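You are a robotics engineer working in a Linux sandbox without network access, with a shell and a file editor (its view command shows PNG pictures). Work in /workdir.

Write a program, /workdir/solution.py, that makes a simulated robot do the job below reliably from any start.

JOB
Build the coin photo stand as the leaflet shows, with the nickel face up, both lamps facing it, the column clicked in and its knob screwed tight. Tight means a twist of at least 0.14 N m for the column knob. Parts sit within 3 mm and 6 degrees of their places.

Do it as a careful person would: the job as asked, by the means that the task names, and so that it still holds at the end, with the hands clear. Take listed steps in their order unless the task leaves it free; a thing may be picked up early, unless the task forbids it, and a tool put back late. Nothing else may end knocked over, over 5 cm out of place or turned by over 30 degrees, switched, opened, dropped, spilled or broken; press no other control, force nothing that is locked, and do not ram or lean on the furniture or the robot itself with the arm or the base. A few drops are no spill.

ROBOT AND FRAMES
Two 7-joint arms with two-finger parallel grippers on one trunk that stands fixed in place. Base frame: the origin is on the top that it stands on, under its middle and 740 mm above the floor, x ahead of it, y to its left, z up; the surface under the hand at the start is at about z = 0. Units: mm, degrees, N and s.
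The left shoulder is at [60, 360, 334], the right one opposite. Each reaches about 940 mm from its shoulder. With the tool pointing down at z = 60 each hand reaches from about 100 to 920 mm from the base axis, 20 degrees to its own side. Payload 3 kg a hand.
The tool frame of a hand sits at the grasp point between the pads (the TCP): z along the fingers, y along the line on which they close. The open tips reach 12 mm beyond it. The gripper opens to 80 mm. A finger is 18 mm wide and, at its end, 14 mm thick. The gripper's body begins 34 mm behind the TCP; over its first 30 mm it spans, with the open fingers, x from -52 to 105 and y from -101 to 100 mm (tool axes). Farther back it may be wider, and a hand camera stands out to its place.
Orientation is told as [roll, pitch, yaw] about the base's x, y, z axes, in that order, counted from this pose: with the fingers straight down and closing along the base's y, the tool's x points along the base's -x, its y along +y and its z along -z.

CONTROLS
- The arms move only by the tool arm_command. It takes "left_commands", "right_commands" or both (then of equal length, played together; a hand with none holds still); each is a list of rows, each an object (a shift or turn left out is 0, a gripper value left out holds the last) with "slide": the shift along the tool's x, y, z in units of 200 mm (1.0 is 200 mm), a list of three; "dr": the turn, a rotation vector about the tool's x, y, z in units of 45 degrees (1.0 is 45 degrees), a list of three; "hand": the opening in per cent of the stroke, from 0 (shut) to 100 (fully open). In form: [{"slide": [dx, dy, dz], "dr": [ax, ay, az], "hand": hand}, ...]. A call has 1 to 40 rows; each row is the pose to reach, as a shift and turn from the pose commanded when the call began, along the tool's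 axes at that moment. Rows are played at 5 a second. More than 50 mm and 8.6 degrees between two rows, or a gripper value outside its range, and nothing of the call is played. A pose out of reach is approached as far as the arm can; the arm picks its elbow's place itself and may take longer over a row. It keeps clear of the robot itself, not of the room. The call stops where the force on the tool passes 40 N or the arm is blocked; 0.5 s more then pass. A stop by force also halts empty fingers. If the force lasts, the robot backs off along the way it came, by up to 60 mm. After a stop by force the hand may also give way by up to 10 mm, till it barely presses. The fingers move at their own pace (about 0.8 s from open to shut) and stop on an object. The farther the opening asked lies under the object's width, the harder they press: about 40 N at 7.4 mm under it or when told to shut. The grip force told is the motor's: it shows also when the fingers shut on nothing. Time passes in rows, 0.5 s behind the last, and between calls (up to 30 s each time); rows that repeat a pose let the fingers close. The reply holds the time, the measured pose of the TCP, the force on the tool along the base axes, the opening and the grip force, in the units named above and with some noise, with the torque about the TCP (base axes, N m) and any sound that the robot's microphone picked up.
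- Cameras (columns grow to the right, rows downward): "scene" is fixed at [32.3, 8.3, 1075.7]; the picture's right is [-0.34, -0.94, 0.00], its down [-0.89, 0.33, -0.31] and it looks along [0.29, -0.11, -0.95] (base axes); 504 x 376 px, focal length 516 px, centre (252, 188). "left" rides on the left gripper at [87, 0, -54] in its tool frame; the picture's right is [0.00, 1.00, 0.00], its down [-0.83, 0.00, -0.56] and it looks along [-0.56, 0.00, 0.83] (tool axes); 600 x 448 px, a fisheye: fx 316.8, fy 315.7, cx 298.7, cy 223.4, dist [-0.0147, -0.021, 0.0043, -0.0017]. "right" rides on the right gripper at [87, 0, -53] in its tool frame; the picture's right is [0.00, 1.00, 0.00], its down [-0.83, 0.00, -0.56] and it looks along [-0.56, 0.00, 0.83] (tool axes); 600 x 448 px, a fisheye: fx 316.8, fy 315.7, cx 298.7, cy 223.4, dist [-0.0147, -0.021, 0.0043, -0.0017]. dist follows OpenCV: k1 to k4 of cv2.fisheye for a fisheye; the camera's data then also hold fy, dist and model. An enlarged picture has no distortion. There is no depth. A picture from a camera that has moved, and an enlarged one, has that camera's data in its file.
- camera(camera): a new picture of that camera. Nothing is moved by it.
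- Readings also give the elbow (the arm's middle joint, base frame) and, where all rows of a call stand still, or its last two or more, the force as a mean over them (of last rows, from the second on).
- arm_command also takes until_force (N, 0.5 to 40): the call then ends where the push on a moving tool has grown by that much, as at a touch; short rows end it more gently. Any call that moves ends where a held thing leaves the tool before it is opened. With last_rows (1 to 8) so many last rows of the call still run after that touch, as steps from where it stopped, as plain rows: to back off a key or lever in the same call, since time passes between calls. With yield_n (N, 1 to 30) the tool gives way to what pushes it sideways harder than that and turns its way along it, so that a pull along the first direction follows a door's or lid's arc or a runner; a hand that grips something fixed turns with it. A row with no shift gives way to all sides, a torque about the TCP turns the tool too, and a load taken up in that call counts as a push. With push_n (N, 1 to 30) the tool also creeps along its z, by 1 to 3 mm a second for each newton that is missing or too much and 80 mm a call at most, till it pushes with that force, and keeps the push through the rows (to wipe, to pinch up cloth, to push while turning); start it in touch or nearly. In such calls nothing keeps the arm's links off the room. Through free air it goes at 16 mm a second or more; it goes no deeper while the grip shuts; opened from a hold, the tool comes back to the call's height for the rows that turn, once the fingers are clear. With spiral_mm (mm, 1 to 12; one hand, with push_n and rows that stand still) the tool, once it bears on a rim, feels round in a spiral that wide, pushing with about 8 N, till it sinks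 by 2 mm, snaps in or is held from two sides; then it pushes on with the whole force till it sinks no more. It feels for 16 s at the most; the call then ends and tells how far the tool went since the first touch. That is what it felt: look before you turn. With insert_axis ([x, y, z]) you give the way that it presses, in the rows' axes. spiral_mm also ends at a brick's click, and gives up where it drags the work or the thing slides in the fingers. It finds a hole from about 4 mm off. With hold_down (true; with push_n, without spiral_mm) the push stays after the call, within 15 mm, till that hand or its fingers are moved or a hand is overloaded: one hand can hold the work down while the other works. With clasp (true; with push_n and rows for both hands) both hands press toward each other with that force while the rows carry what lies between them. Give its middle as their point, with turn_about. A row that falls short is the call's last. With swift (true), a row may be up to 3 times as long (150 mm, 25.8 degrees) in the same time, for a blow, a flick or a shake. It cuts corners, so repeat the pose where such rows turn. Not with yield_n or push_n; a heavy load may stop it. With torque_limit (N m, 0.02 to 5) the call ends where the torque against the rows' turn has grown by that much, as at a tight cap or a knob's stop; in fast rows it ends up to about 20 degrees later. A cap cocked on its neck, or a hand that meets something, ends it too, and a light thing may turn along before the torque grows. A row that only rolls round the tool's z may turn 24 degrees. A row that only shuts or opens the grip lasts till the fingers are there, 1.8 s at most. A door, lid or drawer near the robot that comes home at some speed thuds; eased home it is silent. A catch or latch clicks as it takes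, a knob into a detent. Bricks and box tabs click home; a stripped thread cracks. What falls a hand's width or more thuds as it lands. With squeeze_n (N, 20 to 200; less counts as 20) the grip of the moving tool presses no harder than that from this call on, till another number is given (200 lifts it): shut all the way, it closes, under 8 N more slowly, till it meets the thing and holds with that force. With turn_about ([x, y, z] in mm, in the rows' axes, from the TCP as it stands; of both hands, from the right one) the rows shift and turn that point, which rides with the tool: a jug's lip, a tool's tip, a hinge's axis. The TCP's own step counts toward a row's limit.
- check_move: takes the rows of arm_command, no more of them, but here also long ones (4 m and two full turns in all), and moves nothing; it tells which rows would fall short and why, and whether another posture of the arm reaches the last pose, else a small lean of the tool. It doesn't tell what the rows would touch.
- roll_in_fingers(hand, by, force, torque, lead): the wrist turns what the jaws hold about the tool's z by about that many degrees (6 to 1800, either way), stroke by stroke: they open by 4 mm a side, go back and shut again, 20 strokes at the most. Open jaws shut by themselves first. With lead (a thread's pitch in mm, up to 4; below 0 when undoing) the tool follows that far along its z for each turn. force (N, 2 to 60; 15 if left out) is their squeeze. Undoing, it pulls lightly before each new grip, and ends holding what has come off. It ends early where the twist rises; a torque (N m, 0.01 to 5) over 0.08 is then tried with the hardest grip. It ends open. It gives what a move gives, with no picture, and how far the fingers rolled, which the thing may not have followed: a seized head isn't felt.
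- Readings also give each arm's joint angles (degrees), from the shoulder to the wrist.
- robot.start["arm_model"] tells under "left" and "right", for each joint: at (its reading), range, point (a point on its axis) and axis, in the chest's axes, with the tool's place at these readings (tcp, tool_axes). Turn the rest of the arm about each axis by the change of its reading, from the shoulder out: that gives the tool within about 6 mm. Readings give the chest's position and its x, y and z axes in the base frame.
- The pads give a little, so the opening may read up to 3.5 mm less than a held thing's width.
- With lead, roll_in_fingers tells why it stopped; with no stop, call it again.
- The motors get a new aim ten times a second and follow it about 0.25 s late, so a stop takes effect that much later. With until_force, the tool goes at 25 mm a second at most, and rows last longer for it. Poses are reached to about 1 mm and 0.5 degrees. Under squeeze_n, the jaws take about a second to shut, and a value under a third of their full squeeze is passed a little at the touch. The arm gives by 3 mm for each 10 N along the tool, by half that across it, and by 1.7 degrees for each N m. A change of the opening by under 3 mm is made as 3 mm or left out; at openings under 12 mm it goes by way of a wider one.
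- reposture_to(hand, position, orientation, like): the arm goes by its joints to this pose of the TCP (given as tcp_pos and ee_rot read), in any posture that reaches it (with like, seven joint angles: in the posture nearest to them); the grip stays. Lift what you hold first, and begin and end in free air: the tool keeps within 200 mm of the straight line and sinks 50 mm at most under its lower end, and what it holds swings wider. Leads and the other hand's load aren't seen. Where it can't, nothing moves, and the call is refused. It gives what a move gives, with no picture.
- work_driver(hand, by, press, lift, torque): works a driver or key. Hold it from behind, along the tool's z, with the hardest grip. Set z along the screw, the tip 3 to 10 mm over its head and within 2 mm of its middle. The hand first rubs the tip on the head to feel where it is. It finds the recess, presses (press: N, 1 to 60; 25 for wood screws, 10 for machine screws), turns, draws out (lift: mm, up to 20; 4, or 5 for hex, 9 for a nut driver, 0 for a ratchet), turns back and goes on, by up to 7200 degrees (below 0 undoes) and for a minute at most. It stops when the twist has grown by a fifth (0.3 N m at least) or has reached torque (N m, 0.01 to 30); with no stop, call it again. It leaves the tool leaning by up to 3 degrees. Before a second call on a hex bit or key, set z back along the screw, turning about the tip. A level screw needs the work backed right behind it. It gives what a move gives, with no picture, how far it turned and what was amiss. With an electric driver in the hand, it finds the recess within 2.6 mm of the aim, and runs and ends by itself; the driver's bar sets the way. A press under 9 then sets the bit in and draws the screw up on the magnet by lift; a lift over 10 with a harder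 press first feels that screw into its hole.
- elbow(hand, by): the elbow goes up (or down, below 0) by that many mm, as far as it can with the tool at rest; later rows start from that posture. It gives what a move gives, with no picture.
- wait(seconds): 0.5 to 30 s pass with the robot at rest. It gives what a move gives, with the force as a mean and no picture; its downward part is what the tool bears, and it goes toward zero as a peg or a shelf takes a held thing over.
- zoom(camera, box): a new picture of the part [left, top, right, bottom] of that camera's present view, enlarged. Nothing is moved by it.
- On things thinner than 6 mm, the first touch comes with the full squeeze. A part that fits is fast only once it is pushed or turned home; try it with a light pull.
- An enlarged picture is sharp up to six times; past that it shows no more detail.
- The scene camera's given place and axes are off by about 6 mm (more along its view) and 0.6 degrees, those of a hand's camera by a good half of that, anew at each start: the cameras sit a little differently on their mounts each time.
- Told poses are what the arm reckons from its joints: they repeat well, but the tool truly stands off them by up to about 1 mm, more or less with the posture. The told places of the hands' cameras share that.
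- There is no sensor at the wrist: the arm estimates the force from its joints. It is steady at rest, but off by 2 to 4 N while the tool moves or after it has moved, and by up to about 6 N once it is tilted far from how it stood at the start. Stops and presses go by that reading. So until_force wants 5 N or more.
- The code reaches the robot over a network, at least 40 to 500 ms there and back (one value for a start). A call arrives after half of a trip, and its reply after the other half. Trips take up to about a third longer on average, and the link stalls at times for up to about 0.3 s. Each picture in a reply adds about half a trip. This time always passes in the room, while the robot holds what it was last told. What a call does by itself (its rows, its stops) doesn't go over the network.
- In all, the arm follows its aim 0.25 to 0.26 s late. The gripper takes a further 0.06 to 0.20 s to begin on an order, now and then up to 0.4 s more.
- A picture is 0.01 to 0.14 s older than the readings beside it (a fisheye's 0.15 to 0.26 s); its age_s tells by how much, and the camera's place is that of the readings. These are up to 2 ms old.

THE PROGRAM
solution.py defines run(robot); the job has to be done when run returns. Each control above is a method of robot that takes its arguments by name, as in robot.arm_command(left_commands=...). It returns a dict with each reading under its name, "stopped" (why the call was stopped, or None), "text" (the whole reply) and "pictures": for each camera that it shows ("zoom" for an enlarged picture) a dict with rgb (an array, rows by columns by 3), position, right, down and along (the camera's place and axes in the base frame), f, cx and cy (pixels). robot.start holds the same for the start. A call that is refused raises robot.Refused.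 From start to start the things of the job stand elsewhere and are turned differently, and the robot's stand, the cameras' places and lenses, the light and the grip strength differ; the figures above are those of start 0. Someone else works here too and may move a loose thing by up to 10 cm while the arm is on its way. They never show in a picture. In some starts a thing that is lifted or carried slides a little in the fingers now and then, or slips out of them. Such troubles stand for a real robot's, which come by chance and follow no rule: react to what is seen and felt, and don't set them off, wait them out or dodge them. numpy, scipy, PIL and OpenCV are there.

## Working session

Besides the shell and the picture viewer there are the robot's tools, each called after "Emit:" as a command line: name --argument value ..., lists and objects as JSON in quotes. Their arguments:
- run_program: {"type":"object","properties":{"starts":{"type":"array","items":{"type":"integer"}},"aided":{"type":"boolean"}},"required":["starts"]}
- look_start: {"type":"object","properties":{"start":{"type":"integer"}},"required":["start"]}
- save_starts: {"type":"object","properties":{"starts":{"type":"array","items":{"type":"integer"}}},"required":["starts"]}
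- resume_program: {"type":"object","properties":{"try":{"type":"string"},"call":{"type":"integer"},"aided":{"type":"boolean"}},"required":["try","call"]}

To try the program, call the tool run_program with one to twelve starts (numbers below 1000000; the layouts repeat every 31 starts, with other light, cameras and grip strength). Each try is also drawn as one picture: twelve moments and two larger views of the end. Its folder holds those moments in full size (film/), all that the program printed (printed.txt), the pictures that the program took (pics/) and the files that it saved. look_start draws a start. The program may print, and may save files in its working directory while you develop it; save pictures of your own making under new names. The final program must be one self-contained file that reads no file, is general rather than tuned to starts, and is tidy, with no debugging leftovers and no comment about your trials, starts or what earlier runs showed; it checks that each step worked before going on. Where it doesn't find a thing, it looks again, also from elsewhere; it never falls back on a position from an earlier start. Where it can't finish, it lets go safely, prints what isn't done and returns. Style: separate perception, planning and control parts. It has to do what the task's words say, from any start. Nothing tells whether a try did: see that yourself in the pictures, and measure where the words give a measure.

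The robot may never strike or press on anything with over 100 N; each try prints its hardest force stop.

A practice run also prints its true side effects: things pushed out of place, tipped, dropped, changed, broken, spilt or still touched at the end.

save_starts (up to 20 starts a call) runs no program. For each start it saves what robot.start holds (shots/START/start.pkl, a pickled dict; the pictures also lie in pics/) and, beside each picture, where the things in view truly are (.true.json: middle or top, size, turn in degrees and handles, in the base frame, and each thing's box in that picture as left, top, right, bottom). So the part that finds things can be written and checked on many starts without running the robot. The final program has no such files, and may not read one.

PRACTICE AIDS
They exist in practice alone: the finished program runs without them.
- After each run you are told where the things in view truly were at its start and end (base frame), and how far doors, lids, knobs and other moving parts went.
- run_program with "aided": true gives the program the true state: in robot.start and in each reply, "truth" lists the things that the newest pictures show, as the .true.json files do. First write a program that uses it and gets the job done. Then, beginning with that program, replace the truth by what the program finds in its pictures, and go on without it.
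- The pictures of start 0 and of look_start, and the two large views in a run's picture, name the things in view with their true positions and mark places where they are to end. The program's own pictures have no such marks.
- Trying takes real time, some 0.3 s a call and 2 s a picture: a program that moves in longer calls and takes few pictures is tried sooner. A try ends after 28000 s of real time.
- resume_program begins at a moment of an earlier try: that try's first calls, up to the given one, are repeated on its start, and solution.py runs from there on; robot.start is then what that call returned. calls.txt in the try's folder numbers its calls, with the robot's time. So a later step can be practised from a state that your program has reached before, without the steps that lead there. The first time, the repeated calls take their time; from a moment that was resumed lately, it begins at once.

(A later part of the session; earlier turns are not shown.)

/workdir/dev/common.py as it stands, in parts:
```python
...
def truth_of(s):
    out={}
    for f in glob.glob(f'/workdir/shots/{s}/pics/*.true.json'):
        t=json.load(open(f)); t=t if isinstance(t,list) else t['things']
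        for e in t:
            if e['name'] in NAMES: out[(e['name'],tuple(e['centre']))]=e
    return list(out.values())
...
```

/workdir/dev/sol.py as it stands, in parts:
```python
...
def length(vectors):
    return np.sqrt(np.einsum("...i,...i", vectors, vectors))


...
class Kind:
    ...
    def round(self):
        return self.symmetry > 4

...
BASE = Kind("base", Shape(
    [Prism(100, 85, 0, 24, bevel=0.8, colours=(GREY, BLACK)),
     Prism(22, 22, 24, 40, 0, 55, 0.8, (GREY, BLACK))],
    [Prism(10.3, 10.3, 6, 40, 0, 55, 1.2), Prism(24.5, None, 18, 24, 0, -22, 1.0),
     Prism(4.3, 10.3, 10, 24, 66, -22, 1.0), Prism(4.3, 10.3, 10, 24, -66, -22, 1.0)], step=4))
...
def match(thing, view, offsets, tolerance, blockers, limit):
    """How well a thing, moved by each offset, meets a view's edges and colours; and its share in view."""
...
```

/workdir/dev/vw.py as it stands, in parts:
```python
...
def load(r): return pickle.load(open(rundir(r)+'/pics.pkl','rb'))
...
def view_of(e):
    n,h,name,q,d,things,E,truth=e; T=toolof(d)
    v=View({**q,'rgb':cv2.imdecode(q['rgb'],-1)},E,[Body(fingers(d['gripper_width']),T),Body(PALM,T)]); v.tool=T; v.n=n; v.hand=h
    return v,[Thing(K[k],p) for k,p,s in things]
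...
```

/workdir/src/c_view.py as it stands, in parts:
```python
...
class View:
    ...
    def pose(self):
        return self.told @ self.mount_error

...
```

```bash
cd /workdir && sed -e 's/  */ /g' runs/015_start8/log.txt
```

```text
[0. 0. 0. 0. 0. 0.] 1 0 err [-0.1 0.35 0.1 -0. 0.1 -0.1 ] F [0.4 0.1 0.9]
[0. 0. 0. 0. 0. 0.] 1 0 err [-0.1 0.35 0.1 -0. 0.1 -0.1 ] F [0.7 0.2 0.8]
[0. 0. 0. 0. 0. 0.] 1 0 err [-0.1 0.35 0.1 -0. 0.1 -0.1 ] F [0.7 0.3 0.9]
 wait err [-0.1 0.35 0.1 -0. 0.1 -0.1 ]
[0.3 0. 0. 0. 0. 0. ] 1 0 err [-0.4 0.35 0.1 -0. 0.1 -0.1 ] F [0.5 0.1 1. ]
[0.3 0. 0. 0. 0. 0. ] 1 0 err [-0.7 0.35 0.1 -0. 0.1 -0.1 ] F [0.8 0.2 1.2]
[0.3 0. 0. 0. 0. 0. ] 1 0 err [-0.17 0.56 -0. -0. 0.1 -0.1 ] F [ 1.8 -0.8 -0.4]
[0.3 0. 0. 0. 0. 0. ] 1 0 err [-0.47 0.56 -0. -0. 0.1 -0.1 ] F [ 1.9 -0.7 -0.3]
[0.3 0. 0. 0. 0. 0. ] 1 0 err [-0.77 0.56 -0. -0. 0.1 -0.1 ] F [ 1.7 -0.7 -0.3]
[0.3 0. 0. 0. 0. 0. ] 1 0 err [ 0.37 0.4 0.09 -0. 0.1 -0.1 ] F [ 2.4 -0.8 0.4]
[-0.3 0. 0. 0. 0. 0. ] 1 0 err [ 0.59 0.47 -0.01 -0. 0.1 -0.1 ] F [ 2.5 -0.8 0.3]
[-0.3 0. 0. 0. 0. 0. ] 1 0 err [-0.03 0.46 -0.1 -0. 0.1 -0.1 ] F [ 2.4 -0.4 0.4]
[-0.3 0. 0. 0. 0. 0. ] 1 0 err [ 0.27 0.46 -0.1 -0. 0.1 -0.1 ] F [ 2.3 -0.5 0.2]
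[-0.3 0. 0. 0. 0. 0. ] 1 0 err [ 0.57 0.46 -0.1 -0. 0.1 -0.1 ] F [ 2.3 -0.3 0.4]
[-0.3 0. 0. 0. 0. 0. ] 1 0 err [ 0.01 0.52 0.1 -0. 0.1 -0.1 ] F [0.9 0. 1. ]
[-0.3 0. 0. 0. 0. 0. ] 1 0 err [ 0.37 0.6 0.1 -0. 0.1 -0.1 ] F [ 1.3 -0.1 0.9]
[0. 0.3 0. 0. 0. 0. ] 1 0 err [ 0.31 0.22 0.1 -0. 0.1 -0.1 ] F [ 1.2 -0.2 0.8]
[0. 0.3 0. 0. 0. 0. ] 1 0 err [-0.3 0.44 0. -0. 0.1 -0.1 ] F [ 1. -0.5 0.1]
[0. 0.3 0. 0. 0. 0. ] 1 0 err [-0.3 0.14 0. -0. 0.1 -0.1 ] F [ 0.9 -0.4 -0.1]
[0. 0.3 0. 0. 0. 0. ] 1 0 err [ 0.48 0.62 0.2 -0. 0.1 -0.1 ] F [ 1.6 -0.3 0.8]
[0. 0. 0. 0. 0.15 0. ] 1 0 err [ 0.42 0.54 0.2 -0. -0.05 -0.1 ] F [ 1.5 -0.2 0.8]
[0. 0. 0. 0. 0.15 0. ] 1 0 err [ 0.48 0.62 0.3 0.4 0.1 -0.1 ] F [ 0.9 -0.4 0.4]
[0. 0. 0. 0. 0.15 0. ] 1 0 err [ 0.4 0.68 0.21 0.4 -0.05 -0.1 ] F [ 0.8 -0.6 0.6]
[0. 0. 0. 0. 0.15 0. ] 1 0 err [ 0.42 0.54 0.3 0. 0.2 -0.1 ] F [ 1.8 -1.2 1.9]
[0. 0. 2. 0. 0. 0.] 1 0 err [ 0. 0.49 0.51 0. 0.2 -0.1 ] F [ 1.6 -1.4 0.6]
[0. 0. 2. 0. 0. 0.] 1 0 err [ 0.14 0.64 0.21 0. 0.2 -0.1 ] F [ 1.6 -0.4 0.6]
[0. 0. 2. 0. 0. 0.] 1 0 err [ 0.28 0.65 0.41 0. 0.2 -0.1 ] F [ 1.2 -0.8 0.5]
[0. 0. 2. 0. 0. 0.] 1 0 err [ 0.24 0.42 0.4 0. 0.2 -0.1 ] F [1.5 0.1 1.1]
[0. 0. 2. 0. 0. 0.] 1 0 err [ 0.22 0.7 0.41 0. 0.2 -0.1 ] F [ 1.1 -0.6 1.7]
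 wait err [ 0.16 0.62 0.31 0. 0.2 -0.1 ]
[0. 0. 2. 0. 0. 0.] 1 3 err [ 0.18 0.47 -0.09 0. 0.2 -0.1 ] F [0.6 0.7 0.1]
[0. 0. 2. 0. 0. 0.] 1 3 err [ 0.22 0.83 -0.19 0. 0.2 -0.1 ] F [0.9 0.5 0.1]
[0. 0. 2. 0. 0. 0.] 1 3 err [ 0.09 0.81 -0.29 0. 0.2 -0.1 ] F [ 1.4 -0.3 -1.1]
[ 0. 0. 10. 0. 0. 0.] 6 0 err [ 0.2 0.71 -0.09 0. 0.2 -0.1 ] F [ 1.7 0.4 -0.1]
 wait err [ 0.21 0.57 -0.19 0. 0.2 -0.1 ]
[ 0. 0. 10. 0. 0. 0.] 6 0 err [ 0.17 0.59 0.01 0. 0.2 -0.1 ] F [ 0.3 -1.8 0.3]
 wait err [ 0.09 0.66 -0.09 0. 0.2 -0.1 ]
[ 0. 0. 10. 0. 0. 0.] 6 0 err [ 0.59 0.24 0. 0. 0.2 -0.1 ] F [ 0.5 -0.9 -0.3]
 wait err [ 0.51 0.3 -0.2 0. 0.2 -0.1 ]
[ 0. 0. 10. 0. 0. 0.] 6 0 err [ 0.7 0.14 -0.1 0. 0.2 -0.1 ] F [ 1.3 -0.3 1.6]
[ 0. 0. 10. 0. 0. 0.] 6 0 err [ 0.67 0.03 0. 0. 0.2 -0.1 ] F [1.9 0. 0.4]
[ 0. 0. 10. 0. 0. 0.] 6 0 err [ 0.85 0. 0.1 0. 0.2 -0.1 ] F [1.5 0.1 0.9]
[ 0. 0. -10. 0. 0. 0.] 6 0 err [ 0.84 -0.24 -0.1 0. 0.2 -0.1 ] F [0.5 0.1 1. ]
[ 0. 0. -10. 0. 0. 0.] 6 0 err [ 1.14 0.03 0.3 0. 0.1 -0.1 ] F [ 0.2 -1.3 -0.8]
[ 0. 0. -10. 0. 0. 0.] 6 0 err [ 0.86 0.41 -0.3 0. 0.1 -0.1 ] F [ 1. -1.4 0.2]
```

```bash
cd /workdir/dev && export OMP_NUM_THREADS=1 && cat > t1.py <<'E'
from vw import *
for t in truth_of(8): print(t['name'],t['size'],t['centre'],t.get('tilt'),t.get('foot_top_z'))
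import collections
R=collections.defaultdict(list)
for e in load('014'):
    if e[2]!='camera' or not e[5]: continue
    v,th=view_of(e)
    if e[0]<76: continue
    for t,(k,p,s) in zip(th,e[5]):
        if (t.kind.seats or t.kind is BASE) and not s:
            sc,sh=match(t,v,np.zeros((1,3)),2.5,[o.bulk for o in th if o is not t],200)
            d=length(t.centre-v.pose[:3,3])
            if sh>.5 and d<420: R[k].append((round(float(sc[0]),2),int(d),e[0]))
for k,r in R.items(): print(k,len(r),'median',np.median([x[0] for x in r]),sorted(r)[:5])
E
python t1.py
```

```text
photo stand base [200.0, 170.0, 40.0] [320.0, 67.0, 20.0] 0 [0.0, 40.0]
coin stage [48.0, 48.0, 20.0] [236.0, 221.0, 18.0] 0 [8.0, 28.0]
nickel capsule [30.0, 30.0, 10.0] [243.0, 315.0, 13.0] 0 [8.0, 18.0]
diffuser tube [56.0, 56.0, 40.0] [356.0, 277.0, 28.0] 0 [8.0, 48.0]
plug-in lamp [36.0, 16.0, 72.0] [261.0, 419.0, 36.0] 0 [0.0, 72.0]
plug-in lamp [36.0, 16.0, 72.0] [310.0, 192.0, 44.0] 0 [8.0, 80.0]
height spacer [32.0, 32.0, 75.0] [160.0, -81.0, 38.0] 0 [0.0, 75.0]
camera arm [44.0, 120.0, 20.0] [318.0, -130.0, 18.0] 0 [8.0, 28.0]
macro camera [40.0, 40.0, 81.0] [349.0, -308.0, 49.0] 0 [8.0, 89.0]
square column [20.0, 20.0, 143.0] [405.0, -155.0, 80.0] 0 [8.0, 151.0]
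column knob [34.0, 34.0, 20.0] [242.0, -308.0, 18.0] 0 [8.0, 28.0]
photo stand leaflet [420.0, 193.0, 265.0] [628.0, 51.0, 133.0] 0 [0.0, 265.0]
stage parts board [210.0, 220.0, 22.0] [335.0, 295.0, 11.0] 0 [0.0, 23.0]
camera parts board [220.0, 240.0, 28.0] [335.0, -220.0, 14.0] 0 [0.0, 28.0]
coin stage 5 median 0.6 [(0.19, 114, 110), (0.28, 114, 105), (0.6, 135, 94), (0.74, 172, 88), (0.74, 173, 84)]
nickel capsule 8 median 0.54 [(0.35, 118, 155), (0.4, 116, 150), (0.52, 136, 140), (0.52, 243, 88), (0.56, 196, 84)]
lamp 30 median 0.54 [(0.19, 126, 289), (0.26, 187, 262), (0.27, 125, 284), (0.29, 122, 234), (0.38, 161, 127)]
diffuser tube 8 median 0.55 [(0.31, 204, 133), (0.38, 180, 171), (0.42, 135, 180), (0.53, 115, 195), (0.57, 114, 190)]
base 25 median 0.74 [(0.57, 294, 488), (0.66, 286, 513), (0.66, 419, 311), (0.67, 270, 518), (0.69, 255, 394)]
camera arm 21 median 0.99 [(0.81, 210, 405), (0.89, 298, 110), (0.93, 303, 105), (0.94, 286, 394), (0.94, 337, 375)]
spacer 8 median 0.94 [(0.51, 189, 352), (0.63, 382, 315), (0.75, 189, 357), (0.93, 219, 284), (0.95, 166, 364)]
column 5 median 0.84 [(0.79, 137, 329), (0.83, 136, 334), (0.84, 219, 315), (0.86, 161, 320), (0.87, 218, 311)]
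macro camera 11 median 0.72 [(0.66, 319, 405), (0.68, 357, 315), (0.68, 367, 352), (0.69, 122, 513), (0.69, 280, 311)]
knob 12 median 0.73 [(0.64, 374, 311), (0.65, 324, 364), (0.68, 164, 452), (0.71, 111, 475), (0.71, 399, 394)]
```

```bash
cd /workdir/dev && python - <<'E'
from vw import *
print([(e[0],e[2][0]) for e in load('014') if e[0]>440])
E
python vw.py 014 449 453 459 472 477 489
```

```text
[(441, 'z'), (445, 'c'), (446, 'z'), (452, 'c'), (453, 'z'), (459, 'c'), (460, 'z'), (470, 'c'), (471, 'z'), (472, 'z'), (475, 'c'), (476, 'z'), (477, 'z'), (488, 'c'), (489, 'z'), (493, 'c'), (494, 'z'), (497, 'c'), (498, 'z'), (502, 'c'), (503, 'z'), (513, 'c'), (514, 'z'), (515, 'z'), (518, 'c'), (519, 'z'), (520, 'z'), (531, 'c'), (532, 'z')]Traceback (most recent call last):
  File "/workdir/dev/vw.py", line 13, in <module>
    v,th=view_of(P[n]); im=v.rgb.copy() if raw else draw(v,th,th)
                 ~^^^
KeyError: 449
```

```bash
cd /workdir/dev && python vw.py 014 446 453 460 477 489 532
```

```text
(no output)
```

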